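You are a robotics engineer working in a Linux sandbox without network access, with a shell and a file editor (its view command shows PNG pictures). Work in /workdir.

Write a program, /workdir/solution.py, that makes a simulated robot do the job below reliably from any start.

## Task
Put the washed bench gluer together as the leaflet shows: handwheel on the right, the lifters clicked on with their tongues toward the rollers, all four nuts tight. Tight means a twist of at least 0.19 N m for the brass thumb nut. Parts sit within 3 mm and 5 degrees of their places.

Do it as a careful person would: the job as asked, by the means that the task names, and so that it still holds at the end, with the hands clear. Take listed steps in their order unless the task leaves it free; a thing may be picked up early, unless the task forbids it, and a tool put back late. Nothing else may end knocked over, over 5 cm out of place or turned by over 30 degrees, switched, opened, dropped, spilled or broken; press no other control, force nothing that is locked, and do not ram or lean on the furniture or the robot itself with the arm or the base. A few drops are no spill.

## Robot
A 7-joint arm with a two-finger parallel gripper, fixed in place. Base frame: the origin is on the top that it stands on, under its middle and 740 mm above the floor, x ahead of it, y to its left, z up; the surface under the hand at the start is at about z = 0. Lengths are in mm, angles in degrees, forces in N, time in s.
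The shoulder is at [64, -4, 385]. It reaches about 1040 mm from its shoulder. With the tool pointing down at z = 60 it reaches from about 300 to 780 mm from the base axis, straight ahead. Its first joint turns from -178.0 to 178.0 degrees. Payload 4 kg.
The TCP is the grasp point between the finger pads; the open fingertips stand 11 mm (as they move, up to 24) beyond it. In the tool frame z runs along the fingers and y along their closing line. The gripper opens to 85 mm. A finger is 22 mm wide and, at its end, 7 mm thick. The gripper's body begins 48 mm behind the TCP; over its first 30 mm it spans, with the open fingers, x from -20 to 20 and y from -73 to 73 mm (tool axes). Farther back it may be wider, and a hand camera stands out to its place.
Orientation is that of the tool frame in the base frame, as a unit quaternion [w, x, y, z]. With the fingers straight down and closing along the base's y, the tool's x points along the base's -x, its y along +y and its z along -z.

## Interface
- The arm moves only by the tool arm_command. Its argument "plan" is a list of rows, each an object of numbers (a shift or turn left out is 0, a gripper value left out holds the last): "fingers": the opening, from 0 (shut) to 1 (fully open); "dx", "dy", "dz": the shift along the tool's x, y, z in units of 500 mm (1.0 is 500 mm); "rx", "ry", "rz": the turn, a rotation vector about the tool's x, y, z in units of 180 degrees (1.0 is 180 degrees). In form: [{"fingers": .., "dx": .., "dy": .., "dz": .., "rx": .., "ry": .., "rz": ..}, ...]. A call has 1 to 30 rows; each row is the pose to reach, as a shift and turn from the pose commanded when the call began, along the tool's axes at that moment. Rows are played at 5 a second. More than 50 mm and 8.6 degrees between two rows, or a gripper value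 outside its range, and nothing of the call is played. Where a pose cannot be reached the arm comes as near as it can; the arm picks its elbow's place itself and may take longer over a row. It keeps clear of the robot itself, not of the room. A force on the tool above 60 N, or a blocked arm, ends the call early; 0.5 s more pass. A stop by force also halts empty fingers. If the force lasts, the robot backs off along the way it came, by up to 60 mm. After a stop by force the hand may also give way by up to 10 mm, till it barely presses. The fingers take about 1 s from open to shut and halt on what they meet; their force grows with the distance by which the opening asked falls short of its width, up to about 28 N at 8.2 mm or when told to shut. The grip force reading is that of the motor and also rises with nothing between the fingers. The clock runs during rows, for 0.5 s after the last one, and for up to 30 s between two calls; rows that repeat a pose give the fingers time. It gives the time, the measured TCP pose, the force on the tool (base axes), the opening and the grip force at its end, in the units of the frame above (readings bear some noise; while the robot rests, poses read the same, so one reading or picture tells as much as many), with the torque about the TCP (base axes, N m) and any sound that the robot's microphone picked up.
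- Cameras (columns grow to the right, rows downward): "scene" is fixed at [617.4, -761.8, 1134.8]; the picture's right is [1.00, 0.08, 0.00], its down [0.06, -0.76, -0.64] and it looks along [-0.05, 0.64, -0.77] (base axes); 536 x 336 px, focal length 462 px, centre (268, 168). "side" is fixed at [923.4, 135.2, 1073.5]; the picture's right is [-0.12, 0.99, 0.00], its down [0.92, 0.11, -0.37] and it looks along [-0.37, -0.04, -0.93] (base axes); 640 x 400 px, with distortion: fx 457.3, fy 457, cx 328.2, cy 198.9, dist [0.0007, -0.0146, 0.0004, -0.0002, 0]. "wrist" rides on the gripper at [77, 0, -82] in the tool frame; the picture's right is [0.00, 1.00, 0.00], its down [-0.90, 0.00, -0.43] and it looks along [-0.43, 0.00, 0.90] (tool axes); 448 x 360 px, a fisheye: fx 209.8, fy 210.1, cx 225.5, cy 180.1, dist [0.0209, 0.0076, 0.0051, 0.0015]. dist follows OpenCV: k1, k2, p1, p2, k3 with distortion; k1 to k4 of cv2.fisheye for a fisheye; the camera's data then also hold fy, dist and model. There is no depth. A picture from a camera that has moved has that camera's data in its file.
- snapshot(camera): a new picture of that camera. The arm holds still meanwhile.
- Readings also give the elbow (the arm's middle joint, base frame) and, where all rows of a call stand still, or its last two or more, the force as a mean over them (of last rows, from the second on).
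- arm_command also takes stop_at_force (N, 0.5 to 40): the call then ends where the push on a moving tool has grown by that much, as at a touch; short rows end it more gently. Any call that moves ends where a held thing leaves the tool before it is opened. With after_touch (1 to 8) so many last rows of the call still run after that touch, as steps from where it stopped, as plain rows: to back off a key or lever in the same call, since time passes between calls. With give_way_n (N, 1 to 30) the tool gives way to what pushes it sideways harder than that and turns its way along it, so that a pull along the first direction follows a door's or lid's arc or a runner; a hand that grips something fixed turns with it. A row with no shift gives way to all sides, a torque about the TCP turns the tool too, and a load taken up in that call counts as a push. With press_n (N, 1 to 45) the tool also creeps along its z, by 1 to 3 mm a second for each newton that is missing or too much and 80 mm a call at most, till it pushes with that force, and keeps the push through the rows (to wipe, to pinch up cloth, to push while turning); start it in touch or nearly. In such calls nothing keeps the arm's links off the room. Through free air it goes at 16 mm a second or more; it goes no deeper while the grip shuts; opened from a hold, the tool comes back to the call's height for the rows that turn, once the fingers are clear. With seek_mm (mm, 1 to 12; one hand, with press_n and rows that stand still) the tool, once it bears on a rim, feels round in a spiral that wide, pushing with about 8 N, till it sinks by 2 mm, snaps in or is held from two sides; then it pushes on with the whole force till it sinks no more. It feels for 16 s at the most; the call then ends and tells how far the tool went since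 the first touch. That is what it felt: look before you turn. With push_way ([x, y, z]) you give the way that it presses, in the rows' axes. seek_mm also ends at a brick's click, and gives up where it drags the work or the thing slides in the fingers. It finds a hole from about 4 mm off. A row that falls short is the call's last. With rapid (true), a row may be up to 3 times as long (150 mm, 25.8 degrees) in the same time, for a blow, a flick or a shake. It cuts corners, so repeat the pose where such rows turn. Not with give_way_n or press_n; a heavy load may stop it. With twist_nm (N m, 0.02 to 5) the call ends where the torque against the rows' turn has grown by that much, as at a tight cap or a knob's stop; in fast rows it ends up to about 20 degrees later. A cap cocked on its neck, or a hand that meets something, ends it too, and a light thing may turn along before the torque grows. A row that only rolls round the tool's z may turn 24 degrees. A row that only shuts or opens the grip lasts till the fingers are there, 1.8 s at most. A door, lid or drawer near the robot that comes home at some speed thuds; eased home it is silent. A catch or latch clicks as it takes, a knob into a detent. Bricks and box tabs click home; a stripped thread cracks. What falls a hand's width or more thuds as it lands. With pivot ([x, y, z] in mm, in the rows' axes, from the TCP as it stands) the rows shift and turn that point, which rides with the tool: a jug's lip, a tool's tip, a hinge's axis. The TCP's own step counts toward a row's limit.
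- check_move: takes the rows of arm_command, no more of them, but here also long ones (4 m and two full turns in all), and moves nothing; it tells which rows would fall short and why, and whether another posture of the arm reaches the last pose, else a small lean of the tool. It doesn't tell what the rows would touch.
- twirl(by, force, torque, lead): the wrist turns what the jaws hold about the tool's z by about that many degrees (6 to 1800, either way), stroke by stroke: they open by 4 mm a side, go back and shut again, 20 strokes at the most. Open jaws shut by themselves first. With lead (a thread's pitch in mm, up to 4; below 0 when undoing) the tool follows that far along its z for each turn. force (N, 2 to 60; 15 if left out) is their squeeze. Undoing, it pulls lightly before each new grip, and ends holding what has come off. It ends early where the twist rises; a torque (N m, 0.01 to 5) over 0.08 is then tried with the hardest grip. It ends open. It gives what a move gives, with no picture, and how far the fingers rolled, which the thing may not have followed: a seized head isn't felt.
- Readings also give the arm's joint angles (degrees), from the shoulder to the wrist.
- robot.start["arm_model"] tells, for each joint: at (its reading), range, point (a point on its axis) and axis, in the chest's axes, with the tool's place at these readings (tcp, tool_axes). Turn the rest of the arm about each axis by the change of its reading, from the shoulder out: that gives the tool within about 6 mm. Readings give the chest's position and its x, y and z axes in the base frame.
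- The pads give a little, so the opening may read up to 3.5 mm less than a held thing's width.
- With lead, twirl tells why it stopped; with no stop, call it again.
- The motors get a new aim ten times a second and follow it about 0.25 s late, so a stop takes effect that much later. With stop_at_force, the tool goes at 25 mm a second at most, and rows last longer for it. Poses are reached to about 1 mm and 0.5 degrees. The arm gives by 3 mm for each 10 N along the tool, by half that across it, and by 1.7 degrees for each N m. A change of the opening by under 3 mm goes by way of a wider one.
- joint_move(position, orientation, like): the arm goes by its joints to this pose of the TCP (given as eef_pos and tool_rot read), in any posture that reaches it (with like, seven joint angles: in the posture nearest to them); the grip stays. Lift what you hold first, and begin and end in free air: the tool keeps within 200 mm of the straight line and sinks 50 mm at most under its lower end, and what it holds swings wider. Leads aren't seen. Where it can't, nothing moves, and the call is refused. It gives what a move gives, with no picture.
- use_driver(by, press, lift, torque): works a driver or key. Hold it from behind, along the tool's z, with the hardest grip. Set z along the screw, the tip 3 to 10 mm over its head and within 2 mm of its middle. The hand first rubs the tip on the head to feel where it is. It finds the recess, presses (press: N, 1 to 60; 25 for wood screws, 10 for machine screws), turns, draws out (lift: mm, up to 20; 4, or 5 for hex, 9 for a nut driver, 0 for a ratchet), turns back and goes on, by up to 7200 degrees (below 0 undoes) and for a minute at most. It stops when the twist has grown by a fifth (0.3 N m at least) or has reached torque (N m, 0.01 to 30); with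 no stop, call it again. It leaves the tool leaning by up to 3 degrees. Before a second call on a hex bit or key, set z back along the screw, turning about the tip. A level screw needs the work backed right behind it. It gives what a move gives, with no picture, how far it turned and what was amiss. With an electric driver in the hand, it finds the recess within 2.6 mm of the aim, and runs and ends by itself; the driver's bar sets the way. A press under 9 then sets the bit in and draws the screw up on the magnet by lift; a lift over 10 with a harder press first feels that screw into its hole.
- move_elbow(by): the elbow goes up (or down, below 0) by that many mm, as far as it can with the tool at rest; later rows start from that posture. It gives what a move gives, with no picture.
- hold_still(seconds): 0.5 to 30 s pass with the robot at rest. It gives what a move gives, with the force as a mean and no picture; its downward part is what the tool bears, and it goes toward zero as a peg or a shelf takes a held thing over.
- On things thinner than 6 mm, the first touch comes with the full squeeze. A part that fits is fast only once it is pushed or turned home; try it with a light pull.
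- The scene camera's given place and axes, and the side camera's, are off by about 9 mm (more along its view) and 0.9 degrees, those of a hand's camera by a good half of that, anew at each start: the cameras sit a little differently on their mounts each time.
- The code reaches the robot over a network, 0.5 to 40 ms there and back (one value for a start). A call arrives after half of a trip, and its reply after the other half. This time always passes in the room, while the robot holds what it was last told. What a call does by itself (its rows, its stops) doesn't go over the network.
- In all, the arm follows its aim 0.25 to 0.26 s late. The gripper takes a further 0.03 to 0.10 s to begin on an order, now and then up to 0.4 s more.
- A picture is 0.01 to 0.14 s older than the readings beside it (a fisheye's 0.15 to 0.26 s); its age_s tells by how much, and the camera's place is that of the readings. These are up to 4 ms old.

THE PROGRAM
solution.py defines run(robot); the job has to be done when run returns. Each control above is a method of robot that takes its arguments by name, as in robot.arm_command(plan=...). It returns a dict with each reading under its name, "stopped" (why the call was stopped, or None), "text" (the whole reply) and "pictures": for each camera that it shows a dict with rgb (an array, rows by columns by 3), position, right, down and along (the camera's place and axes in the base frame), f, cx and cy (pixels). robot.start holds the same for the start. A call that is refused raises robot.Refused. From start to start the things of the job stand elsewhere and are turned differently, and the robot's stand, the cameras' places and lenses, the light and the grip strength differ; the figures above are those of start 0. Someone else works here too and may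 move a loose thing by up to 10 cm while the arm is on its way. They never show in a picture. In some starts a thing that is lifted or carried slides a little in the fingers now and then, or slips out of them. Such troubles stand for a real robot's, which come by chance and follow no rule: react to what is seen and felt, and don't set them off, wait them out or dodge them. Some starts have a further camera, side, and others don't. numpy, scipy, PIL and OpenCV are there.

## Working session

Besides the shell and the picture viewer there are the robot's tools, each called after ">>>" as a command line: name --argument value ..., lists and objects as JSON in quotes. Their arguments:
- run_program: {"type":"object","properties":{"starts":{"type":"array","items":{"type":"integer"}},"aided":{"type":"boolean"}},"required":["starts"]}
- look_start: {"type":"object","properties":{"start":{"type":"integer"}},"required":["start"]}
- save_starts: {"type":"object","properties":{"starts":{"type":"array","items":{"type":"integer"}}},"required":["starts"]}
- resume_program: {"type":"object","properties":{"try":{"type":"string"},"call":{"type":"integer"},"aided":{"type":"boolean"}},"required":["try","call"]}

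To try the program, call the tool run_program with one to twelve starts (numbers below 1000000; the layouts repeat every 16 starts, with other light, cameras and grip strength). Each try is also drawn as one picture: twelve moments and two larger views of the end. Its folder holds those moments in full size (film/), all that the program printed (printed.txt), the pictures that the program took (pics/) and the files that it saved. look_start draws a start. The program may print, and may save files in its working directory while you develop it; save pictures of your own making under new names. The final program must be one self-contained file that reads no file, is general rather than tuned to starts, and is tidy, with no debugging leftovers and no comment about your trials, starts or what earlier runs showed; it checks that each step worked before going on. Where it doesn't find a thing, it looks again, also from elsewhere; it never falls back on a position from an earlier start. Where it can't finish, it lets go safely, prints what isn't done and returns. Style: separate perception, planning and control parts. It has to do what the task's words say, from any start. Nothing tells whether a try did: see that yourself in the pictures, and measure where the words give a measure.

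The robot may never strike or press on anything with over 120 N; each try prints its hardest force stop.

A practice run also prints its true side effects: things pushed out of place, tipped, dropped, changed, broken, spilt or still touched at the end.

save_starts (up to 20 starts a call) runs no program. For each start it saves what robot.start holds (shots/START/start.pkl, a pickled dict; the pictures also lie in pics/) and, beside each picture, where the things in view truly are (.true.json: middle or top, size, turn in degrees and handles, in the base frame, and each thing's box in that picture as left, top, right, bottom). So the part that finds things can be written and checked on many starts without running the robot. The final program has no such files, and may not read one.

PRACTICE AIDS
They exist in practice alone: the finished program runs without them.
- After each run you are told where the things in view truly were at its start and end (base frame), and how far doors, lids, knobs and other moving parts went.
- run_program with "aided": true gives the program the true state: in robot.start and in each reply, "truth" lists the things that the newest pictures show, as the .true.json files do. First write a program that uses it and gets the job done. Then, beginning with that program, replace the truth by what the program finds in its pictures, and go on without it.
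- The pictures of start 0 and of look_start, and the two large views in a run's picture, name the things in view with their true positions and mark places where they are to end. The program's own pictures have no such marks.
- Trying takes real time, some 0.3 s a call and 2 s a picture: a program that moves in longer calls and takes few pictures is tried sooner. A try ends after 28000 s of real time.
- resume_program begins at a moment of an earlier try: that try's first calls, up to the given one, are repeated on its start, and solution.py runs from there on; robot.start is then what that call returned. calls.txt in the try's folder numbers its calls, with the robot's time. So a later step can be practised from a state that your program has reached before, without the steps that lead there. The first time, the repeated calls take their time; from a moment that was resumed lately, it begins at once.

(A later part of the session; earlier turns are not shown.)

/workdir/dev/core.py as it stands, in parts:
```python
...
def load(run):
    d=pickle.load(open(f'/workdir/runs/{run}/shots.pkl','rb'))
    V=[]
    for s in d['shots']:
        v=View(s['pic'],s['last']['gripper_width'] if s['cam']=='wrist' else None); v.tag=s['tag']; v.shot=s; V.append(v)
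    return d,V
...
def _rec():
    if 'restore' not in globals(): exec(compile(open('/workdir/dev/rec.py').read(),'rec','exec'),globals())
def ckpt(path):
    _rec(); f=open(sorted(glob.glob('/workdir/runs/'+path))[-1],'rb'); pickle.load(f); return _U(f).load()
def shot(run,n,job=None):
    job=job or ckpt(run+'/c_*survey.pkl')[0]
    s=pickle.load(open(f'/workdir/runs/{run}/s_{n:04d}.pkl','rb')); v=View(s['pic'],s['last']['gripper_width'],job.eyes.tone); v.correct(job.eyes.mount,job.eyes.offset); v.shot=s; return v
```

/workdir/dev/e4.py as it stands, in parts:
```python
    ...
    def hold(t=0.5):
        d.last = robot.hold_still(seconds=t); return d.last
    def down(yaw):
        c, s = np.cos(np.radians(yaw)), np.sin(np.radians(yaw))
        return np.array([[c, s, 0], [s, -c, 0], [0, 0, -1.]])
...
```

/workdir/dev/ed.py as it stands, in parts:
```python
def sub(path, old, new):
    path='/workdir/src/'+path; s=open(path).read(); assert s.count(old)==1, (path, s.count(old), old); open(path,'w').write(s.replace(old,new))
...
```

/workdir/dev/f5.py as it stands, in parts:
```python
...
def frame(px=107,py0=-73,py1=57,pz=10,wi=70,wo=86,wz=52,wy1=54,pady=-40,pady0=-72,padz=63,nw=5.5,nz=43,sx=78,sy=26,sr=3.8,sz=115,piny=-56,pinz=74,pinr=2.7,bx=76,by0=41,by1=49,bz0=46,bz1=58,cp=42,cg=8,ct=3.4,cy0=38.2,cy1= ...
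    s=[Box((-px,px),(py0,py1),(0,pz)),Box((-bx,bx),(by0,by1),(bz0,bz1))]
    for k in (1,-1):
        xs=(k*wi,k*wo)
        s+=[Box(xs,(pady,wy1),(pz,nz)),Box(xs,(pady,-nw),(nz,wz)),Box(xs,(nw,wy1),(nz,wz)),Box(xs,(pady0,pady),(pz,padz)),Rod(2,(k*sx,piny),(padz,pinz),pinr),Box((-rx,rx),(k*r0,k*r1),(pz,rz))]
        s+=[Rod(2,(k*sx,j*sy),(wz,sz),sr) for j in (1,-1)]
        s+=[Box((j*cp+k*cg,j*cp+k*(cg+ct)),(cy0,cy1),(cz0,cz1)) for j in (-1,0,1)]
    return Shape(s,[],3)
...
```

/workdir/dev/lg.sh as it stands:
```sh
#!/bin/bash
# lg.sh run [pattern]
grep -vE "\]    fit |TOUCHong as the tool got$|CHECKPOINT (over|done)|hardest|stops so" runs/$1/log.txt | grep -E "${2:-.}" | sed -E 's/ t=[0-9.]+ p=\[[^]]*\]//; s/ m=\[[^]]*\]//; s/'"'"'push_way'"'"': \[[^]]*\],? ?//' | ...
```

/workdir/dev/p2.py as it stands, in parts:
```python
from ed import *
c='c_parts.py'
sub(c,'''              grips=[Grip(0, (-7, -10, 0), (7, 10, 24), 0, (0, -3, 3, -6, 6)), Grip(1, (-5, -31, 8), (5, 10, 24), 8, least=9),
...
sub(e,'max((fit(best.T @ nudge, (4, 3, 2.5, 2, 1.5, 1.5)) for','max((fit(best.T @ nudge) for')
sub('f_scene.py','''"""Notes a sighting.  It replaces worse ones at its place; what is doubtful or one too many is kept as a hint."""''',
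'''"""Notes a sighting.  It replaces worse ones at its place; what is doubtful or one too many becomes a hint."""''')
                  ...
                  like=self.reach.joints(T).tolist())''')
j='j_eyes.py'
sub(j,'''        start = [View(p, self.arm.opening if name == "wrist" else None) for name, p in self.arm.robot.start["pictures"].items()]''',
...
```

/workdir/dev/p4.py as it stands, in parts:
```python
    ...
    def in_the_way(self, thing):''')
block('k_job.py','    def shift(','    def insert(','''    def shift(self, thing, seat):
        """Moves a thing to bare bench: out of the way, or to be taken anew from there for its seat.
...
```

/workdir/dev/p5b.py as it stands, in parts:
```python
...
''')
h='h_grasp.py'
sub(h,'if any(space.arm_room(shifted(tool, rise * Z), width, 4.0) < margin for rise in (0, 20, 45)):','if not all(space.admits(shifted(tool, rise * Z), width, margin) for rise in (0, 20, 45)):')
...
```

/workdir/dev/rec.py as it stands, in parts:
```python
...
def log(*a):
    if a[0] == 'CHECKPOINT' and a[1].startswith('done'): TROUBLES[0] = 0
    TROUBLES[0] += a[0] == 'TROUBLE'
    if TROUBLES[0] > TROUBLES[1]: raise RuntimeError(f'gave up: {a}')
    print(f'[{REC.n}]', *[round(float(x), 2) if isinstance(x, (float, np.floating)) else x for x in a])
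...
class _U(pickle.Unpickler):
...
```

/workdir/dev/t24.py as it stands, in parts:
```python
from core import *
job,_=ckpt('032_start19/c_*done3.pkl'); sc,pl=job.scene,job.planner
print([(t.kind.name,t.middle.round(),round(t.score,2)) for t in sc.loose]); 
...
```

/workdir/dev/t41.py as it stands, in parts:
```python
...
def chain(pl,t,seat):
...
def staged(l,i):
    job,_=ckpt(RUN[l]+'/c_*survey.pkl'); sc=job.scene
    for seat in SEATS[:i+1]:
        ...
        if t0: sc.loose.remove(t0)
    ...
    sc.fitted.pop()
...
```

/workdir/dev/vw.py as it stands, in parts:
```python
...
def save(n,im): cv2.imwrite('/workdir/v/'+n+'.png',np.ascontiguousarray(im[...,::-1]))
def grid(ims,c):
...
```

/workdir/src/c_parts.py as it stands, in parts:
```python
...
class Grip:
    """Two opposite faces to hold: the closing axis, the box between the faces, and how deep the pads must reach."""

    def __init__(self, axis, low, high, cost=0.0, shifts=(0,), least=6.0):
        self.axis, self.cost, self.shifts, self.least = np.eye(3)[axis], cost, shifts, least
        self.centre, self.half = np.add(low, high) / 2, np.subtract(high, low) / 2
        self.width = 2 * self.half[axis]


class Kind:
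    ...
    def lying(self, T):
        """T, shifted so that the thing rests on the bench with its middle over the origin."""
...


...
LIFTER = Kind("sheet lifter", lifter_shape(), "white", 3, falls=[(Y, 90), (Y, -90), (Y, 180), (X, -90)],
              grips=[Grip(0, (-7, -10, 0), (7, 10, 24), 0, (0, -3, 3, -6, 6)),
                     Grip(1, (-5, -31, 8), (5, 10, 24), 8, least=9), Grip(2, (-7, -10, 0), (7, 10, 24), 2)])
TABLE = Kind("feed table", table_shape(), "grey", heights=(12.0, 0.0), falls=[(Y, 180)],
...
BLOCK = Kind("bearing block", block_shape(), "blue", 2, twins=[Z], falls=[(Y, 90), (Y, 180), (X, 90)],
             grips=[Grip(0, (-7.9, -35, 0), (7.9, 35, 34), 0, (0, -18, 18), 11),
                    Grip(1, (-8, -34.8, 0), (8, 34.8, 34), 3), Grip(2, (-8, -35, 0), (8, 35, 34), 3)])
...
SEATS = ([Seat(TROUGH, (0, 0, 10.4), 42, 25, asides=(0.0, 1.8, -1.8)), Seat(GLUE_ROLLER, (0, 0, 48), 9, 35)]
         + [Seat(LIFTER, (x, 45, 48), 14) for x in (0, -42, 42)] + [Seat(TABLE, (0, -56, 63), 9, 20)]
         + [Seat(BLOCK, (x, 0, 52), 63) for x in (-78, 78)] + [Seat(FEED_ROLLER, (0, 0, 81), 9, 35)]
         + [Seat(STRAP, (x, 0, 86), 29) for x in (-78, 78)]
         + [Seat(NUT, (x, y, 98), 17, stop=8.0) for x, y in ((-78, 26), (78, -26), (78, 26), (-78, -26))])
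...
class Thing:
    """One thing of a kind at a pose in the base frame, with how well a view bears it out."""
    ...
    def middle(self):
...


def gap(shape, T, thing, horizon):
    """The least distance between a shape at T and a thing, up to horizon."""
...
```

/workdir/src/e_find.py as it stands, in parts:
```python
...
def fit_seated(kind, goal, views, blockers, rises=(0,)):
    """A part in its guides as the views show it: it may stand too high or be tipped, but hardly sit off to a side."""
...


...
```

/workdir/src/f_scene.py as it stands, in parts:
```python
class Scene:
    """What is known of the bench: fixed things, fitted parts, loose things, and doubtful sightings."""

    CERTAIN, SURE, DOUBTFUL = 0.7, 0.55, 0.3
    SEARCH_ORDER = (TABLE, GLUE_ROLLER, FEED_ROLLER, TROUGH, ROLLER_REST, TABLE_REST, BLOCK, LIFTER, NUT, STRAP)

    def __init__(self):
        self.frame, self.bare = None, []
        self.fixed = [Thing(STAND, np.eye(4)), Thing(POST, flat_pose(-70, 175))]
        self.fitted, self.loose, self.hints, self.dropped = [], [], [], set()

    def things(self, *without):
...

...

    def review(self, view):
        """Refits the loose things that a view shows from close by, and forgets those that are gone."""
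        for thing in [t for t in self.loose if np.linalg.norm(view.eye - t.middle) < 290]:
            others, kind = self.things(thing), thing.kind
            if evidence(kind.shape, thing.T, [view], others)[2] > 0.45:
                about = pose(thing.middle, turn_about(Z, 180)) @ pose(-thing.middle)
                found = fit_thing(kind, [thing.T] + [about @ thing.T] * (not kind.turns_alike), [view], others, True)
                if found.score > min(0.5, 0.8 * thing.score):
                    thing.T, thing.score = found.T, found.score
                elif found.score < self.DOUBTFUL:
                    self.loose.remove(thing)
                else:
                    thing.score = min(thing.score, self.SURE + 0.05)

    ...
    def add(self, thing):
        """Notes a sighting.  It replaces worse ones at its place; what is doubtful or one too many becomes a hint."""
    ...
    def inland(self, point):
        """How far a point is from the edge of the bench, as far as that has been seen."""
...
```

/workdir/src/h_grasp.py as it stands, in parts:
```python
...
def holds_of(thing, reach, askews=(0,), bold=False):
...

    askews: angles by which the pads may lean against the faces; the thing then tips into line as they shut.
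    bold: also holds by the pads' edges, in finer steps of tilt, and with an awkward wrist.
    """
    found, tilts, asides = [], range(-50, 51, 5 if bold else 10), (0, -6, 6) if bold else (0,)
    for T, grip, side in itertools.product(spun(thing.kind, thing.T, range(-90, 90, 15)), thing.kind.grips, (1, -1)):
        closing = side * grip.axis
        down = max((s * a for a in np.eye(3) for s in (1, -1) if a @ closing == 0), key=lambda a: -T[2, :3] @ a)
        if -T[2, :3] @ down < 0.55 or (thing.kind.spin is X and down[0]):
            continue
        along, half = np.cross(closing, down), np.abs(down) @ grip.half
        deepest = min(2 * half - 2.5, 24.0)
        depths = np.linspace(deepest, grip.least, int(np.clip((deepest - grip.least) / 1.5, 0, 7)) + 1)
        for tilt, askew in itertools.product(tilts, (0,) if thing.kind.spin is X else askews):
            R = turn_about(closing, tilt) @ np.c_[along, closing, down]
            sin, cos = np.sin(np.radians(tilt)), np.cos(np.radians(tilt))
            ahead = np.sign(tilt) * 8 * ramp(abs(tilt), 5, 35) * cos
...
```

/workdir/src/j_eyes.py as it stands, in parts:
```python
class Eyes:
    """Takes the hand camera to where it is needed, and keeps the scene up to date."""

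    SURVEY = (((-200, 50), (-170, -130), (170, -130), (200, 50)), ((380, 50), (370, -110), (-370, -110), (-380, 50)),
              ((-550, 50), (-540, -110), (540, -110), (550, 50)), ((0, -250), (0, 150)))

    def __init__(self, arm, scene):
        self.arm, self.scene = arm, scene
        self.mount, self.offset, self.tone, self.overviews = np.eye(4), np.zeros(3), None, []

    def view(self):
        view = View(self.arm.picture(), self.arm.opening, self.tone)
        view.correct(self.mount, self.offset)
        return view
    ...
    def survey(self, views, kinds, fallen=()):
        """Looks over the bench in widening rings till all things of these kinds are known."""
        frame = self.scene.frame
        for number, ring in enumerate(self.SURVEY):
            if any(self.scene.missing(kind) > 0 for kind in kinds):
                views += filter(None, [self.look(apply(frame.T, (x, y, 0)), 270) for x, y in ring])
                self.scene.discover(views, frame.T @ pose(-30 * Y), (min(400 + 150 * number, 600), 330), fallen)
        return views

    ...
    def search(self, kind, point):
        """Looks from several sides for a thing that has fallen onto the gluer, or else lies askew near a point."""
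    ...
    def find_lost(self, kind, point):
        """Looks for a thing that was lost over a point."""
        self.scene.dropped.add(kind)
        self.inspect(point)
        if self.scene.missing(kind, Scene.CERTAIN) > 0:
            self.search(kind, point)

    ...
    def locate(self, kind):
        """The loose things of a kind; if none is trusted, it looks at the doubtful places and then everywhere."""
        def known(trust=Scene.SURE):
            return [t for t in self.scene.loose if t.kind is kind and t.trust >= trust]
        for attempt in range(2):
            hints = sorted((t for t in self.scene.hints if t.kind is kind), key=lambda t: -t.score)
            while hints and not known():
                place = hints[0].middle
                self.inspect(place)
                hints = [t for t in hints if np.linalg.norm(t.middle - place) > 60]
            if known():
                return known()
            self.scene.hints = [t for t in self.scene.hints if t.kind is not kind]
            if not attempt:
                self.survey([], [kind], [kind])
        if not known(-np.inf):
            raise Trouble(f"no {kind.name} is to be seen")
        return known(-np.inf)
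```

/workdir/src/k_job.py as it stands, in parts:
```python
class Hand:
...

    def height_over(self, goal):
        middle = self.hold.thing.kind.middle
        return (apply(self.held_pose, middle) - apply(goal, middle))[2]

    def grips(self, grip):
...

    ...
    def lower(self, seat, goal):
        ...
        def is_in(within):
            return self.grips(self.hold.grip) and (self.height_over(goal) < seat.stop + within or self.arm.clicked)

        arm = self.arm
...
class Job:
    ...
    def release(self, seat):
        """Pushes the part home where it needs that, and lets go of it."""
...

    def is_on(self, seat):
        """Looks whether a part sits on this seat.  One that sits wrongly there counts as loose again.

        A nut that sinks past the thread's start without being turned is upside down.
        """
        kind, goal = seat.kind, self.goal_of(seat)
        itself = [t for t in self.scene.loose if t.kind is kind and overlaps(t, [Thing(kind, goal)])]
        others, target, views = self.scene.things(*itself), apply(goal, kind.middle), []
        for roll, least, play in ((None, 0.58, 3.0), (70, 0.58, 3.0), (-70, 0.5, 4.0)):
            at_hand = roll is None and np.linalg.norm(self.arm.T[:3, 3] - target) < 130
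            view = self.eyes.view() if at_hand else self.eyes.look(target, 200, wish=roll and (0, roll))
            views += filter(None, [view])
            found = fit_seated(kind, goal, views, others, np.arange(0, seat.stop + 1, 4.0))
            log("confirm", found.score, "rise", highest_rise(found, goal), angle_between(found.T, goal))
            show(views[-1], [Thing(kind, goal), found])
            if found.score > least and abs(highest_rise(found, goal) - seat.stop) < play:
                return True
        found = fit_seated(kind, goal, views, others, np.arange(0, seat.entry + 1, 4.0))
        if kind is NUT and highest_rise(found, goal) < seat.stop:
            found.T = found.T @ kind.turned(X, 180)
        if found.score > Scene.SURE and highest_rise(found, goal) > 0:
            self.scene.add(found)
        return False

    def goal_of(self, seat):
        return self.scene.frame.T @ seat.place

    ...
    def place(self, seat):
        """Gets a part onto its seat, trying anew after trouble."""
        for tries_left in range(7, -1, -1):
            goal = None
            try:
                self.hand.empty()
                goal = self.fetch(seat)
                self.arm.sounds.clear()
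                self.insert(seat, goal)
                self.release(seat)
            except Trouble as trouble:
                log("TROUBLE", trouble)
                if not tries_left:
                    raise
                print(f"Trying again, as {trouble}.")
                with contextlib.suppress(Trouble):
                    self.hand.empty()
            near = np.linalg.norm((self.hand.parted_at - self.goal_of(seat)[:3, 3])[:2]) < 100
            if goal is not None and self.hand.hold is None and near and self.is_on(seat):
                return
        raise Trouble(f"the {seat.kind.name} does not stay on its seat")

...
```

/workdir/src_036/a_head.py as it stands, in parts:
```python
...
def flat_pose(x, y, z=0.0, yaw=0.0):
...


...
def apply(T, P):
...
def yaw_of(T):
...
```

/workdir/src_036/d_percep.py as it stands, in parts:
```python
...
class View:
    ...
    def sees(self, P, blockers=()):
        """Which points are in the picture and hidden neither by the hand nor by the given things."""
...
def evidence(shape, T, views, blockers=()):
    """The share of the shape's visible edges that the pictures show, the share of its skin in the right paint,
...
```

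```bash
cd /workdir/dev; cat > t49.py <<'E'
from core import *
res={}
for run in sys.argv[1:]:
    ns=[int(f[-8:-4]) for f in sorted(glob.glob(f'/workdir/runs/{run}/s_*.pkl'))]
    cs={os.path.basename(f)[7:-4]:int(os.path.basename(f)[2:6]) for f in glob.glob(f'/workdir/runs/{run}/c_*.pkl')}
    tags=['survey']+[f'done{i}' for i in range(15)]
    for i,seat in enumerate(SEATS[:14]):
        if tags[i+1] not in cs: break
        job,_=ckpt(f'{run}/c_*_{tags[i]}.pkl'); goal=job.goal_of(seat); others=job.scene.things()
        row=[]
        for tag in tags[i:i+2]:
            V=[shot(run,n,job) for n in [n for n in ns if n>cs[tag]][:2]]
            f=fit_seated(seat.kind,goal,V,others,(0,))
            e=evidence(seat.kind.shape,f.T,V,others)
            row+=[f.score,e[1]]
        res.setdefault(seat.kind.name,[]).append(row)
for k,r in res.items():
    r=np.array(r); print(f'{k:14s}',len(r),'empty score max3',np.sort(r[:,0])[-3:],'paint',np.sort(r[:,1])[-3:],'| on score min3',np.sort(r[:,2])[:3],'paint',np.sort(r[:,3])[:3])
E
(python t49.py 036_start39 036_start42 036_start43 036_start44 036_start47 036_start50 > /tmp/a.txt &  python t49.py 037_start41 037_start45 037_start46 037_start49 037_start51 034_start33 > /tmp/b.txt; wait); cat /tmp/a.txt /tmp/b.txt
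```

```text
glue trough    6 empty score max3 [0.42 0.45 0.48] paint [1. 1. 1.] | on score min3 [0.8  0.82 0.83] paint [1. 1. 1.]
glue roller    6 empty score max3 [0.1  0.17 0.19] paint [0.17 0.26 0.28] | on score min3 [0.77 0.81 0.85] paint [0.79 0.81 0.9 ]
sheet lifter   18 empty score max3 [0.18 0.21 0.22] paint [0.31 0.32 0.33] | on score min3 [0.82 0.87 0.88] paint [0.64 0.73 0.76]
feed table     6 empty score max3 [0.32 0.33 0.37] paint [0.76 0.76 0.78] | on score min3 [0.8  0.82 0.84] paint [1. 1. 1.]
bearing block  12 empty score max3 [0.   0.   0.04] paint [0. 0. 0.] | on score min3 [0.77 0.77 0.78] paint [0.54 0.69 0.7 ]
feed roller    6 empty score max3 [0.04 0.06 0.06] paint [0.09 0.1  0.1 ] | on score min3 [0.79 0.82 0.82] paint [0.87 0.89 0.89]
top strap      12 empty score max3 [0.27 0.3  0.36] paint [0.26 0.27 0.28] | on score min3 [0.75 0.78 0.79] paint [0.64 0.66 0.66]
thumb nut      18 empty score max3 [0.   0.   0.02] paint [0.01 0.04 0.08] | on score min3 [0.01 0.8  0.8 ] paint [0.35 0.36 0.4 ]
glue trough    6 empty score max3 [0.41 0.42 0.48] paint [1. 1. 1.] | on score min3 [0.75 0.81 0.81] paint [1. 1. 1.]
glue roller    6 empty score max3 [0.15 0.17 0.19] paint [0.25 0.26 0.27] | on score min3 [0.77 0.77 0.8 ] paint [0.85 0.86 0.88]
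sheet lifter   18 empty score max3 [0.19 0.2  0.22] paint [0.3  0.32 0.37] | on score min3 [0.8  0.82 0.84] paint [0.81 0.82 0.82]
feed table     6 empty score max3 [0.31 0.35 0.38] paint [0.76 0.76 0.77] | on score min3 [0.79 0.82 0.84] paint [1. 1. 1.]
bearing block  12 empty score max3 [0. 0. 0.] paint [0.   0.   0.01] | on score min3 [0.76 0.77 0.81] paint [0.63 0.67 0.69]
feed roller    6 empty score max3 [0.05 0.09 0.31] paint [0.1 0.1 0.1] | on score min3 [0.77 0.79 0.79] paint [0.88 0.88 0.88]
top strap      12 empty score max3 [0.27 0.3  0.34] paint [0.24 0.24 0.24] | on score min3 [0.77 0.82 0.83] paint [0.58 0.59 0.59]
thumb nut      18 empty score max3 [0.   0.   0.19] paint [0. 0. 0.] | on score min3 [0.5  0.8  0.82] paint [0.52 0.54 0.59]
```

```bash
cd /workdir; rm -rf src_039; cp -r src src_039; cd dev; cat > p9.py <<'E'
from ed import *
sub('c_parts.py','''    """Two opposite faces to hold: the closing axis, the box between the faces, and how deep the pads must reach."""

    def __init__(self, axis, low, high, cost=0.0, shifts=(0,), least=6.0):
        self.axis, self.cost, self.shifts, self.least = np.eye(3)[axis], cost, shifts, least
''','''    """Two opposite faces to hold: the closing axis, the box between the faces, and how deep the pads must reach.

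    barred: a way in which the fingers must not point for this grip.
    """

    def __init__(self, axis, low, high, cost=0.0, shifts=(0,), least=6.0, barred=(0, 0, 0)):
        self.axis, self.cost, self.shifts, self.least, self.barred = np.eye(3)[axis], cost, shifts, least, barred
''')
sub('c_parts.py','''Grip(1, (-5, -31, 8), (5, 10, 24), 8, least=9), Grip(2''','''Grip(1, (-5, -31, 8), (5, 10, 24), 8, least=9, barred=Z), Grip(2''')
sub('h_grasp.py','''        if -T[2, :3] @ down < 0.55 or (thing.kind.spin is X and down[0]):''','''        if -T[2, :3] @ down < 0.55 or (thing.kind.spin is X and down[0]) or down @ grip.barred > 0:''')
sub('k_job.py','''    def is_on(self, seat):
        """Looks whether a part sits on this seat.  One that sits wrongly there counts as loose again.

        A nut that sinks past the thread's start without being turned is upside down.
        """''','''    def is_on(self, seat, felt):
        """Looks whether a part sits on this seat.  One that sits wrongly there counts as loose again.

        felt: it was felt to go in, so that one good view will do; otherwise it has to show from two sides.
        A nut that sinks past the thread's start without being turned is upside down.
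        """''')
sub('k_job.py','''        for roll, least, play in ((None, 0.58, 3.0), (70, 0.58, 3.0), (-70, 0.5, 4.0)):
''','''        looks = ((None, 0.58, 3.0), (70, 0.58, 3.0), (-70, 0.5, 4.0)) if felt else ((70, 1.0, 0.0), (-70, 0.6, 4.0))
        for roll, least, play in looks:
''')
sub('k_job.py','''            goal = None
            try:''','''            goal, felt = None, False
            try:''')
sub('k_job.py','''                self.release(seat)
            except''','''                self.release(seat)
                felt = True
            except''')
sub('k_job.py','near and self.is_on(seat):','near and self.is_on(seat, felt):')
sub('f_scene.py','''    def review(self, view):''','''    def doubt(self):
        """Puts all but the clearest sightings in question, as a thing that is sought may have been taken for another."""
        for thing in self.loose:
            if thing.score < self.CERTAIN + 0.1:
                thing.score = min(thing.score, self.CERTAIN - 0.01)

    def review(self, view):''')
sub('j_eyes.py','''            if not attempt:
''','''            if not attempt:
                self.scene.doubt()
''')
sub('j_eyes.py','''    SURVEY = (((-200, 50), (-170, -130), (170, -130), (200, 50)), ((380, 50), (370, -110), (-370, -110), (-380, 50)),
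              ((-550, 50), (-540, -110), (540, -110), (550, 50)), ((0, -250), (0, 150)))
''','''    # rings of spots to look at, counted from the frame, each with the half width and depth of bench covered by then
    SURVEY = ((((-200, 50), (-170, -130), (170, -130), (200, 50)), (400, 330)),
              (((380, 50), (370, -110), (-370, -110), (-380, 50)), (550, 330)),
              (((-550, 50), (-540, -110), (540, -110), (550, 50)), (600, 330)),
              (((0, -250), (0, 150)), (600, 330)),
              (((-580, 270), (-360, 380), (360, 380), (580, 270)), (720, 560)))
''')
sub('j_eyes.py','''        for number, ring in enumerate(self.SURVEY):''','''        for ring, half in self.SURVEY:''')
sub('j_eyes.py','''(min(400 + 150 * number, 600), 330), fallen)''','''half, fallen)''')
E
python p9.py; cd ..; awk 'length>120{print FILENAME": "FNR}' src/*.py; sh dev/lg.sh 039_start4 | grep -v elbow | grep -E "cannot get" -B12 | head -50 | cut -c1-200; ls runs/039_start4/c_* | tail -4;  ls runs/039_start4/d_*
```

```text
src/e_find.py: 221
src/f_scene.py: 21
src/i_control.py: 129
src/k_job.py: 40
src/k_job.py: 60
src/k_job.py: 119
src/k_job.py: 124
src/k_job.py: 143
[507] held 0.9 w 8.4 force [ 0.3 -0.3 -1.5]
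[512] put down at -0.1 [-0.7  0.1 -0.9] eased 0.0 [0. 0. 1.]
[519] TROUBLE the sheet lifter is no longer where it was
Trying again, as the sheet lifter is no longer where it was.
[531] hover bearing block [447.63 257.52  16.71] moved 0.71 0.19 score 0.81
[535] hover bearing block [447.7  257.62  16.74] moved 0.12 0.19 score 0.82
[541] grip 16.6 15.8 off [-0.65 -0.02  0.23] force 37.2
[541] way out [12.5  21.65 45.  ]
[546] held 0.58 w 16.6 force [0.9 0.4 0.1]
[554] put down at 0.67 [-0.5  1.   0.6] eased 0.0 [0. 0. 1.]
[561] TROUBLE the sheet lifter is no longer where it was
Trying again, as the sheet lifter is no longer where it was.
[593] TROUBLE the fingers cannot get at the sheet lifter
Trying again, as the fingers cannot get at the sheet lifter.
[597] TROUBLE the fingers cannot get at the sheet lifter
Trying again, as the fingers cannot get at the sheet lifter.
[607] hover sheet lifter [233.59 261.3   20.42] moved 0.0 0.0 score 0.6
[611] hover sheet lifter [218.4  272.89  10.65] moved 24.08 89.69 score 0.74
SKIPPED gave up: ('TROUBLE', Trouble('the fingers cannot get at the sheet lifter'))
runs/039_start4/c_1204_done12.pkl
runs/039_start4/c_1343_over13.pkl
runs/039_start4/c_1355_done13.pkl
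runs/039_start4/c_1665_done14.pkl
runs/039_start4/d_0274.pkl
runs/039_start4/d_0427.pkl
runs/039_start4/d_0724.pkl
runs/039_start4/d_1291.pkl
```

```bash
cd /workdir; sh dev/lg.sh 039_start4 | grep -vE "elbow|Trying again" | sed -n '/\[3[5-9][0-9]\]/,/\[60[0-9]\]/p' | cut -c1-180 | head -60;  cd dev; cat > t50.py <<'E'
from core import *
run='039_start4'
job,_=ckpt(run+'/c_*done3.pkl')
print(job.scene.frame.T[:3,3], yaw_of(job.scene.frame.T))
ims=[]
fs=sorted(glob.glob(f'/workdir/runs/{run}/s_*.pkl')); ns=[int(f[-8:-4]) for f in fs]; print([n for n in ns if 390<n<600])
for n in [n for n in ns if 420<n<430][-1:]+[n for n in ns if 470<n<600][::3][:5]:
    v=shot(run,n,job); im=v.rgb.astype(np.uint8).copy(); cv2.putText(im,str(n),(4,16),0,.5,(255,255,0),1); ims.append(im)
    print(n,[(t['centre'],t.get('yaw'),t.get('tilt')) for t in v.shot['truth'] or [] if 'lifter' in t['name'] and t['centre'][2]<50])
save('a',grid(ims,3))
E
python t50.py
```

```text
[353] held 0.83 w 14.1 force [-0.1 -0.2 -0.9]
[358] down [-0.02  0.17  9.73] []
   [359] arm_comm 3 {'press_n': 9.0, 'seek_mm': 3.0} f=[1.4, -0.4, 1.4] w=14.1 q7=94 the tool went since the first touch: [0.3, -0.3, -9.6] | heard: snap | stopped in row 3: it san
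[359] seek [ 0.09 -0.84 -0.12]
[365] confirm 0.91 rise 0.32 0.29
[379] hover sheet lifter [577.94 -45.75  12.02] moved 0.59 0.74 score 0.87
[383] grip 14.1 14.0 off [-0.37  0.45  0.42] force 37.9
[386] held 0.9 w 14.1 force [-1.1  0.5  0. ]
[388] DROP sheet lifter [-137.28   91.63   97.59]
   [389] arm_comm 3 {} f=[-0.3, -0.2, 0.2] w=30.1 q7=-69 heard: thud
[390] TROUBLE dropped for practice
[413] search sheet lifter [321.81 169.93   0.  ] [339.27 330.37  81.  ]
[427] found 0.78 [349.5  349.61  43.96] [-0.35  0.89  0.27]
[433] hover sheet lifter [329.48 162.21  12.01] moved 0.09 0.54 score 0.85
[438] grip 14.0 14.0 off [-0.06 -0.18  0.02] force 37.2
[441] held 0.87 w 14.0 force [-0.9  0.1 -0.1]
[450] held 0.87 w 14.0 force [-0.2  0.4  0.3]
[455] down [0.42 0.23 8.89] []
   [456] arm_comm 3 {'press_n': 9.0, 'seek_mm': 3.0} f=[0.5, 0.2, 0.1] w=14.0 q7=82 the tool went since the first touch: [-2.8, -0.8, 0.4] | stopped in row 3: it sank and bears aga
[456] seek [-1.02  1.46  9.16]
[462] held 0.81 w 14.0 force [ 0.1 -0.5 -0.2]
[467] down [0.33 0.33 8.97] []
   [468] arm_comm 3 {'press_n': 9.0, 'seek_mm': 3.0} f=[0.9, 0.7, 1.7] w=14.0 q7=85 the tool went since the first touch: [0.8, -1.2, -9.7] | heard: snap | stopped in row 3: it sank
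[468] seek [-0.11 -1.3  -0.79]
[474] confirm 0.92 rise 0.88 1.02
[497] hover feed table [651.66 401.21  20.82] moved 0.96 0.13 score 0.8
[502] grip 8.4 6.5 off [-0.5  -0.3   0.31] force 37.7
[502] way out [  0. -25.  45.]
[507] held 0.9 w 8.4 force [ 0.3 -0.3 -1.5]
[512] put down at -0.1 [-0.7  0.1 -0.9] eased 0.0 [0. 0. 1.]
[519] TROUBLE the sheet lifter is no longer where it was
[531] hover bearing block [447.63 257.52  16.71] moved 0.71 0.19 score 0.81
[535] hover bearing block [447.7  257.62  16.74] moved 0.12 0.19 score 0.82
[541] grip 16.6 15.8 off [-0.65 -0.02  0.23] force 37.2
[541] way out [12.5  21.65 45.  ]
[546] held 0.58 w 16.6 force [0.9 0.4 0.1]
[554] put down at 0.67 [-0.5  1.   0.6] eased 0.0 [0. 0. 1.]
[561] TROUBLE the sheet lifter is no longer where it was
[593] TROUBLE the fingers cannot get at the sheet lifter
[597] TROUBLE the fingers cannot get at the sheet lifter
[607] hover sheet lifter [233.59 261.3   20.42] moved 0.0 0.0 score 0.6
[491.17 194.47  -0.  ] 44.863894031365405
[396, 404, 413, 419, 423, 427, 433, 441, 450, 462, 474, 480, 485, 489, 493, 497, 507, 519, 523, 527, 531, 535, 546, 561, 565, 569, 573, 577, 581, 585, 589, 593, 597]
427 [([330.0, 162.0, 12.0], 45.0, 0), ([440.0, 240.0, 41.0], 179.0, 90)]
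474 [([440.0, 240.0, 41.0], 179.0, 90)]
489 [([440.0, 240.0, 41.0], 179.0, 90)]
507 [([440.0, 240.0, 41.0], 179.0, 90)]
527 [([440.0, 240.0, 41.0], 179.0, 90)]
546 []
```

View /workdir/v/a.png

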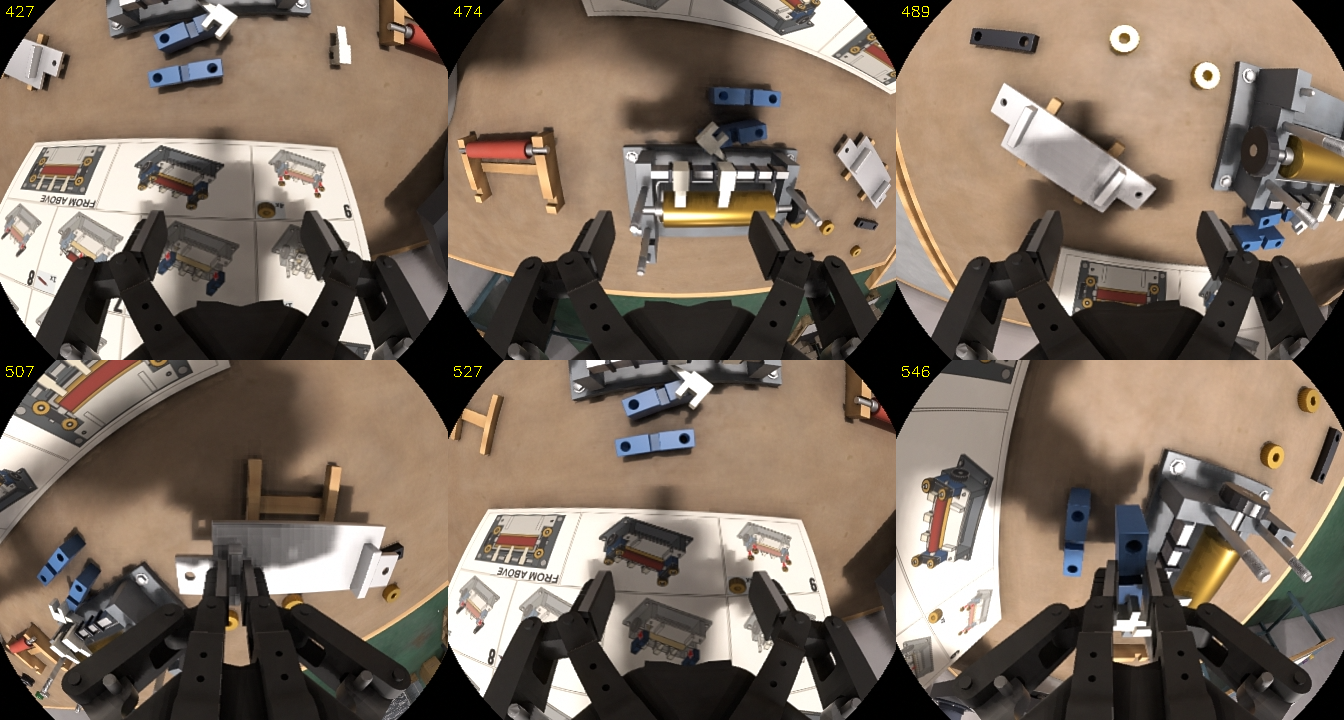

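```bash
cd /workdir; sh dev/lg.sh 039_start4 | grep -vE "elbow|Trying again" | sed -n '/\[1[7-9][0-9]\]/,/\[35[0-9]\]/p' | cut -c1-180 | head -50;  cd dev; cat > t51.py <<'E'
from core import *
import core
core._rec()
for n in (274,427):
    d=core._U(open(f'/workdir/runs/039_start4/d_{n:04d}.pkl','rb')).load()
    print([(t.kind.name,t.middle.round(),round(t.score,2),t.setbacks) for t in d['known'] if t.kind in (LIFTER,BLOCK)])
    print(d['place'],len(d['views']),len(d['pairs']))
    for v in d['views']: print('   eye',v.eye.round(), v.sees(np.array([[440,240,48.]]),d['known']))
E
python t51.py
```

```text
[174] confirm 0.86 rise 0.6 0.5
[190] hover sheet lifter [640.64 198.8   11.96] moved 0.45 0.07 score 0.83
[196] grip 14.1 14.0 off [ 0.69 -0.63 -0.33] force 37.4
[199] held 0.86 w 14.1 force [ 0.2 -0.3 -0.1]
[203] put down at -0.05 [ 0.3 -0.1  0.3] eased 0.0 [0. 0. 1.]
[212] hover sheet lifter [650.65  94.78  11.9 ] moved 0.31 0.59 score 0.91
[218] grip 14.0 14.0 off [-0.16  0.33  0.43] force 38.1
[221] held 0.86 w 14.0 force [ 0.5 -0.5 -1.1]
[229] DROP sheet lifter [  0.11  53.23 107.5 ]
[231] TROUBLE dropped for practice
[257] search sheet lifter [446.24 239.86   0.  ] [356.08 224.1   32.18]
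[274] found 0.19 [346.36 214.25  22.54] [-0.01 -0.64  0.77]
[276] confirm 0.14 rise 0.4 0.54
[282] confirm 0.12 rise -0.05 1.81
[288] confirm 0.13 rise 0.56 0.51
[293] hover sheet lifter [348.86 233.99  12.02] moved 0.76 2.65 score 0.81
[297] grip 14.3 14.0 off [-0.04 -0.05 -0.5 ] force 37.8
[300] held 0.59 w 14.3 force [ 0.6 -0.2 -0.1]
[309] held 0.89 w 14.3 force [ 0.1 -1.   0. ]
[312] down [0.79 0.01 8.27] []
   [313] arm_comm 3 {'press_n': 9.0, 'seek_mm': 3.0} f=[-0.2, -0.9, 1.8] w=14.3 q7=-59 the tool went since the first touch: [-7.5, 5.0, -7.6] | stopped in row 3: it sank and bears 
[313] seek [-0.26  8.74  0.28]
[320] confirm 0.27 rise 6.12 0.93
[326] confirm 0.24 rise 0.93 0.43
[331] confirm 0.27 rise 0.8 0.8
[335] hover sheet lifter [445.96 -12.76  12.02] moved 1.04 0.35 score 0.94
[340] grip 14.1 14.0 off [-0.46 -0.46 -0.29] force 37.9
[343] held 0.92 w 14.1 force [-0.1  0.3  1.1]
[353] held 0.83 w 14.1 force [-0.1 -0.2 -0.9]
[('bearing block', array([426., 295.,  17.]), np.float64(0.93), 0), ('bearing block', array([448., 258.,  17.]), np.float64(0.95), 0), ('sheet lifter', array([447., -12.,  12.]), 1.0, 0), ('sheet lifter', array([349., 235.,  12.]), np.float64(0.81), 0), ('sheet lifter', array([601., 369.,  15.]), np.float64(0.62), 0)]
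[356.08 224.1   32.18] 5 2
   eye [562. 116. 275.] [ True]
   eye [469. 296. 273.] [ True]
   eye [425. 213. 185.] [ True]
   eye [302. 268. 184.] [False]
   eye [393. 165. 185.] [ True]
[('sheet lifter', array([467., 219.,  60.]), 1.0, 0), ('bearing block', array([426., 295.,  17.]), np.float64(0.9), 0), ('bearing block', array([448., 257.,  17.]), np.float64(0.64), 0), ('sheet lifter', array([601., 369.,  15.]), np.float64(0.62), 0), ('sheet lifter', array([329., 162.,  12.]), np.float64(0.87), 0)]
[339.27 330.37  81.  ] 5 2
   eye [560. 115. 274.] [False]
   eye [470. 296. 273.] [ True]
   eye [387. 281. 233.] [ True]
   eye [387. 280. 233.] [ True]
   eye [388. 280. 232.] [ True]
```

```bash
cd /workdir; cat src/i_control.py | sed -n 1,166p; python - <<'E'
import glob,re,numpy as np
rows=[]
for f in sorted(glob.glob('/workdir/runs/03[0-9]*/log.txt')):
    kind=None; L=open(f).read().split('\n')
    for i,l in enumerate(L):
        m=re.match(r'\[\d+\] hover (\w+ \w+)',l)
        if m: kind=m.group(1)
        m=re.match(r'\[(\d+)\] (seek|down) \[([^\]]*)\]',l)
        if m:
            v=np.array(m.group(3).split(),float); rows.append((f.split('/')[3],m.group(1),kind,m.group(2),v,'snap' in l or 'snap' in L[i-1]))
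for k in sorted({r[2] for r in rows}):
    for w in ('down','seek'):
        R=[r for r in rows if r[2]==k and r[3]==w]
        if R:
            V=np.array([r[4] for r in R]); lat=np.hypot(V[:,0],V[:,1])
            print(k,w,len(R),'lat p50/p95/max',np.round(np.percentile(lat,[50,95,100]),1),[(r[0],r[1],r[4].round(1).tolist(),r[5]) for r,l in zip(R,lat) if l>3.0][:6])
R=[r for r in rows if r[2]=='sheet lifter' and r[3]=='seek']
print([(r[0],r[1],r[4].round(1).tolist()) for r in R if not r[5]])
E
```

```text
# ===================================================================== control

class Arm:
    """Moves the robot, and keeps its newest readings."""

    FULL_OPENING, CLEAR_HEIGHT, ELBOW_ASTRAY = 85.0, 390.0, 225.0

    def __init__(self, robot):
        self.robot, self.reach, self.sounds = robot, Reach(robot.start), []
        self.note(robot.start)

    def note(self, reply):
        w, x, y, z = reply["tool_rot"]
        self.T = pose(reply["eef_pos"], Rotation.from_quat([x, y, z, w]).as_matrix())
        self.opening, self.force = reply["gripper_width"], np.array(reply["force"])
        self.reply, self.stopped = reply, reply["stopped"]
        self.sounds += re.findall(r"snap|pop", str(reply.get("heard")))

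    @property
    def clicked(self):
        return self.sounds[-1:] == ["snap"]

    def call(self, control, **arguments):
        try:
            self.note(getattr(self.robot, control)(**arguments))
        except self.robot.Refused as refusal:
            raise Trouble(f"the robot refused {control}: {refusal}") from None

    def rows(self, poses, opening=None):
        plan, spin = [], np.zeros(3)
        for T in poses:
            step = inverse(self.T) @ T
            short = rotvec_of(step[:3, :3])
            spin = min(short, short - 2 * np.pi * unit(short), key=lambda r: np.linalg.norm(r - spin))
            values = np.r_[step[:3, 3] / 500, spin / np.pi]
            plan.append(dict(zip(("dx", "dy", "dz", "rx", "ry", "rz"), map(float, values))))
            if opening is not None:
                plan[-1]["fingers"] = float(np.clip(opening / self.FULL_OPENING, 0, 1))
        return plan

    def can_follow(self, path):
        """Asks the robot whether it would get through these poses."""
        keep = np.unique(np.linspace(0, len(path) - 1, 30).round().astype(int))
        try:
            return not self.robot.check_move(plan=self.rows([path[i] for i in keep])).get("would fall short")
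        except self.robot.Refused:
            return True

    def follow(self, path, speed=45.0, opening=None, **options):
        """Goes through the poses at speed (mm a row), starting and stopping softly.  False if it was stopped."""
        path = [self.T] + list(path)
        rate = min(8.0, speed / 3)
        effort = np.cumsum([0] + [max(distance(A, B) / speed, angle_between(A, B) / rate, 1e-6)
                                  for A, B in zip(path, path[1:])])
        calls = int(effort[-1] / 20) + 1
        for start in np.arange(calls) * effort[-1] / calls:
            count = int(effort[-1] / calls + 1) + (4 if speed > 8 else 0)
            pace = np.minimum(np.arange(count) + 1, (count - np.arange(count)) * 0.7).clip(0, 3 if speed > 8 else 0.7)
            marks = np.interp(start + np.cumsum(pace) / pace.sum() * effort[-1] / calls, effort, np.arange(len(path)))
            poses = [between(path[i], path[i + 1], m - i) for m in marks for i in [min(int(m), len(path) - 2)]]
            self.call("arm_command", plan=self.rows(poses, opening), **options)
            if self.stopped or distance(self.T, poses[-1]) > 12:
                return False
        return True

    def feel(self, T, force, speed=4.0):
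        """Goes straight to T, or until it touches something.  False if it did."""
        return self.follow([T], speed, stop_at_force=force)

    def settle(self, T, tolerance, tries=4):
        """Corrects the pose by small steps till the readings are within tolerance."""
        for _ in range(tries):
            if distance(self.T, T) < tolerance and angle_between(self.T, T) < 0.3:
                break
            self.call("arm_command", plan=self.rows([between(self.T, T, 0.5), between(self.T, T, 0.85)]))

    def press(self, force, seek=None):
        """Pushes straight down with a force; with seek it first feels round for the way in."""
        options = {"seek_mm": seek} if seek else {}
        self.call("arm_command", plan=[{}] * 3, press_n=force, push_way=(-self.T[2, :3]).tolist(), **options)

    def rub(self, shift, force):
        """Shifts aside and back while pushing down, so that a part slips off a ledge that it has caught on."""
        plan = self.rows([shifted(self.T, share * shift) for share in (0, 0, 0, 0.5, 1, 1, 1, 0.5, 0.2, 0.2)])
        self.call("arm_command", plan=plan, press_n=force, push_way=(-self.T[2, :3]).tolist())

    def twirl(self, by, torque):
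        """Screws on with the hardest grip, and ends open.  True if the twist rose to torque."""
        self.call("twirl", by=float(np.clip(by, 6, 1800)), force=60, torque=torque, lead=THREAD_PITCH)
        return "twist" in str(self.stopped)

    def wrench(self, by, torque):
        """Rolls slowly with the hardest grip, then opens and goes back.  True if the twist rose to torque."""
        start, opening = self.T, self.opening
        self.set_fingers(0)
        self.call("arm_command", plan=[{"rz": by / 180 * (i + 1) / 30} for i in range(30)], twist_nm=torque)
        firm = "torque" in str(self.stopped)
        self.set_fingers(opening)
        self.follow([start])
        self.settle(start, 0.7, 2)
        return firm

    def set_fingers(self, opening):
        self.call("arm_command", plan=self.rows([self.T] * 3, opening))

    def elbow_off(self):
        return np.linalg.norm(self.reach.elbow(self.T) - self.reply["elbow"])

    def raise_elbow(self, allowed=60.0):
        """Brings the elbow back over the arm, since the plans count on that."""
        if allowed < self.elbow_off() < self.ELBOW_ASTRAY:
            self.call("move_elbow", by=float(max(self.reach.elbow(self.T)[2] - self.reply["elbow"][2], 0) + 5))

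    def go_along(self, path, space, speed, opening):
        """Follows a path in stretches, between which the elbow is raised.  False if the elbow would not keep clear."""
        while path:
            count = space.stretch(self.reply["joint angles"], [self.T] + path)
            if not count and self.elbow_off() > 20.0:
                self.raise_elbow(20.0)
                count = space.stretch(self.reply["joint angles"], [self.T] + path)
            if not count and self.elbow_off() > 45.0 or self.elbow_off() > self.ELBOW_ASTRAY:
                return False
            count = max(count, 1)
            *_, guess = self.reach.drifting_elbows(self.reply["joint angles"], [self.T] + path[:count])  # dev
            if not self.follow(path[:count], speed, opening):
                raise Trouble(f"the arm stopped on its way: {self.stopped}")
            log("elbow", count, len(path), "miss", np.linalg.norm(guess - self.reply["elbow"]), "off", self.elbow_off(), "room", space.link_gaps(self.T, np.array(self.reply["elbow"])), "q", np.round(self.reply["joint angles"]))
            path = path[count:]
            self.raise_elbow(20.0 if path else 60.0)
        return True

    def unwind(self, B):
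        """Changes to the elbow-up posture, high over everything, and ends above B."""
        here, there = self.reach.coordinates(self.T), self.reach.coordinates(B)
        height = self.CLEAR_HEIGHT
        if here[2] < height:
            self.follow([self.reach.pose_at(np.r_[here[:2], z, here[3:]]) for z in np.linspace(here[2], height, 8)[1:]])
        if self.T[2, 3] < height - 40:
            raise Trouble("the arm cannot rise to change its posture")
        T = self.reach.pose_at((there[0], np.clip(there[1], 380, 600), height, 0, 0, there[5]))
        x, y, z, w = map(float, Rotation.from_matrix(T[:3, :3]).as_quat())
        self.call("joint_move", position=T[:3, 3].tolist(), orientation=[w, x, y, z],
                  like=self.reach.joints(T).tolist())

    def travel(self, B, space, opening, load=None, speed=45.0):
        """Goes to B through free room.  With a load the grip stays as it is."""
        self.raise_elbow()
        for tries_left in (3, 2, 1, 0):
            path = space.route(self.T, B, max(opening, self.opening), load, self.reply["joint angles"][6])
            if path is None:
                raise Trouble("there is no free way for the hand")
            unwound = tries_left < 3 and self.elbow_off() < 60.0
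            if self.can_follow(path):
                if self.go_along(path, space, speed, None if load else opening):
                    return
            elif unwound:
                break
            if tries_left:
                self.unwind(B)
        raise Trouble("the place is out of the arm's reach")

    def picture(self, camera="wrist"):
        self.call("hold_still", seconds=0.6)
        return self.robot.snapshot(camera=camera)["pictures"][camera]
bearing block down 71 lat p50/p95/max [0.6 0.9 1.4] []
bearing block seek 8 lat p50/p95/max [1.1 2.7 3.2] [('034_start33', '438', [0.8, -3.1, 4.1], False)]
feed roller down 37 lat p50/p95/max [0.7 1.4 1.8] []
feed roller seek 4 lat p50/p95/max [1.9 3.2 3.3] [('039_start11', '1253', [3.2, 0.8, -2.2], False)]
feed table down 37 lat p50/p95/max [0.6 1.  1.2] []
glue roller down 40 lat p50/p95/max [0.5 0.9 1.9] []
glue roller seek 3 lat p50/p95/max [2.  2.6 2.7] []
glue trough down 52 lat p50/p95/max [0.5 2.3 2.9] []
glue trough seek 8 lat p50/p95/max [2.6 3.7 4. ] [('032_start21', '122', [3.1, 0.6, 18.7], False), ('037_start41', '125', [3.8, 1.1, 0.1], False)]
sheet lifter down 126 lat p50/p95/max [0.5 1.3 2. ] []
sheet lifter seek 57 lat p50/p95/max [0.7 1.8 8.7] [('039_start4', '313', [-0.3, 8.7, 0.3], False)]
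thumb nut down 124 lat p50/p95/max [0.6 1.3 1.8] []
thumb nut seek 15 lat p50/p95/max [1.1 2.6 3. ] [('034_start38', '920', [3.0, 0.1, 3.6], False)]
top strap down 63 lat p50/p95/max [0.6 1.1 1.7] []
top strap seek 8 lat p50/p95/max [1.2 2.1 2.3] []
[('030_start9', '263', [0.0, -0.9, 2.8]), ('032_start18', '187', [0.4, 1.8, -1.0]), ('039_start4', '313', [-0.3, 8.7, 0.3]), ('039_start4', '456', [-1.0, 1.5, 9.2])]
```

```bash
cd /workdir/dev; cat > p10.py <<'E'
from ed import *
sub('k_job.py','''    def height_over(self, goal):
        middle = self.hold.thing.kind.middle
        return (apply(self.held_pose, middle) - apply(goal, middle))[2]
''','''    def offset_from(self, goal):
        middle = self.hold.thing.kind.middle
        return apply(self.held_pose, middle) - apply(goal, middle)

    def height_over(self, goal):
        return self.offset_from(goal)[2]
''')
sub('k_job.py','''            return self.grips(self.hold.grip) and (self.height_over(goal) < seat.stop + within or self.arm.clicked)
''','''            x, y, z = self.offset_from(goal)
            return self.grips(self.hold.grip) and (self.arm.clicked or z < seat.stop + within and np.hypot(x, y) < 5.5)
''')
sub('k_job.py','''            self.scene.add(found)
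        return False
''','''            self.scene.add(found)
        elif felt:
            self.eyes.find_lost(kind, target * (1, 1, 0))
        return False
''')
sub('f_scene.py','''self.dropped = [], [], [], set()''','''self.dropped = [], [], [], {}''')
sub('f_scene.py','''"""What is known of the bench: fixed things, fitted parts, loose things, and doubtful sightings."""''','''"""What is known of the bench: fixed things, fitted parts, loose things, doubtful sightings, and where parts fell."""'''.replace('and where parts fell','and drops'))
sub('f_scene.py','''"""Puts all but the clearest sightings in question, as a thing that is sought may have been taken for another."""''','''"""Puts all but the clearest sightings in question, as a missing thing may have been taken for another."""''')
sub('j_eyes.py','''        self.scene.dropped.add(kind)''','''        self.scene.dropped[kind] = point''')
sub('j_eyes.py','''                self.scene.doubt()
''','''                self.scene.doubt()
                if kind in self.scene.dropped:
                    self.search(kind, self.scene.dropped[kind])
''')
E
python p10.py; grep -n "dropped" ../src/*.py; cat > t52.py <<'E'
from t41 import *
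for l in map(int,sys.argv[1:]):
    rng=np.random.default_rng(l); res=''; t1=time.time()
    job,t0=staged(l,3); sc,pl=job.scene,job.planner; seat=SEATS[3]; kind=LIFTER
    for k in range(4):
        for _ in range(100):
            p=apply(sc.frame.T,(rng.uniform(-230,230),rng.uniform(-150,110),0))
            t=Thing(kind,flat_pose(*p[:2],0,rng.uniform(0,360))@kind.lying(kind.lies[3]))
            if all(gap(t.shape,t.T,o,30)>12 for o in sc.things()) and sc.inland(t.middle)>20: break
        sc.loose.append(t); c,n=chain(pl,t,seat); res+=c; sc.loose.remove(t)
        if c=='X': print('  fail',t.middle.round(),n)
    print(l,res,round(time.time()-t1),flush=True)
E
(python t52.py 0 3 4 7 9 > /tmp/a.txt 2>&1 & python t52.py 1 2 11 12 14 > /tmp/b.txt 2>&1; wait); cat /tmp/a.txt /tmp/b.txt
```

```text
../src/f_scene.py:12:        self.fitted, self.loose, self.hints, self.dropped = [], [], [], {}
../src/f_scene.py:57:        """Things stand upright as a rule, unless one of their kind has been dropped."""
../src/f_scene.py:58:        return likelihood(thing) * (1.0 if thing.T[2, 2] > 0.5 or thing.kind in self.dropped else 0.8)
../src/j_eyes.py:137:        self.scene.dropped[kind] = point
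../src/j_eyes.py:164:                if kind in self.scene.dropped:
../src/j_eyes.py:165:                    self.search(kind, self.scene.dropped[kind])
0 3323 25
3 2323 13
4 3333 26
7 3323 27
9 2323 17
1 2232 17
2 3332 18
11 2222 20
12 2332 21
14 3222 21
```

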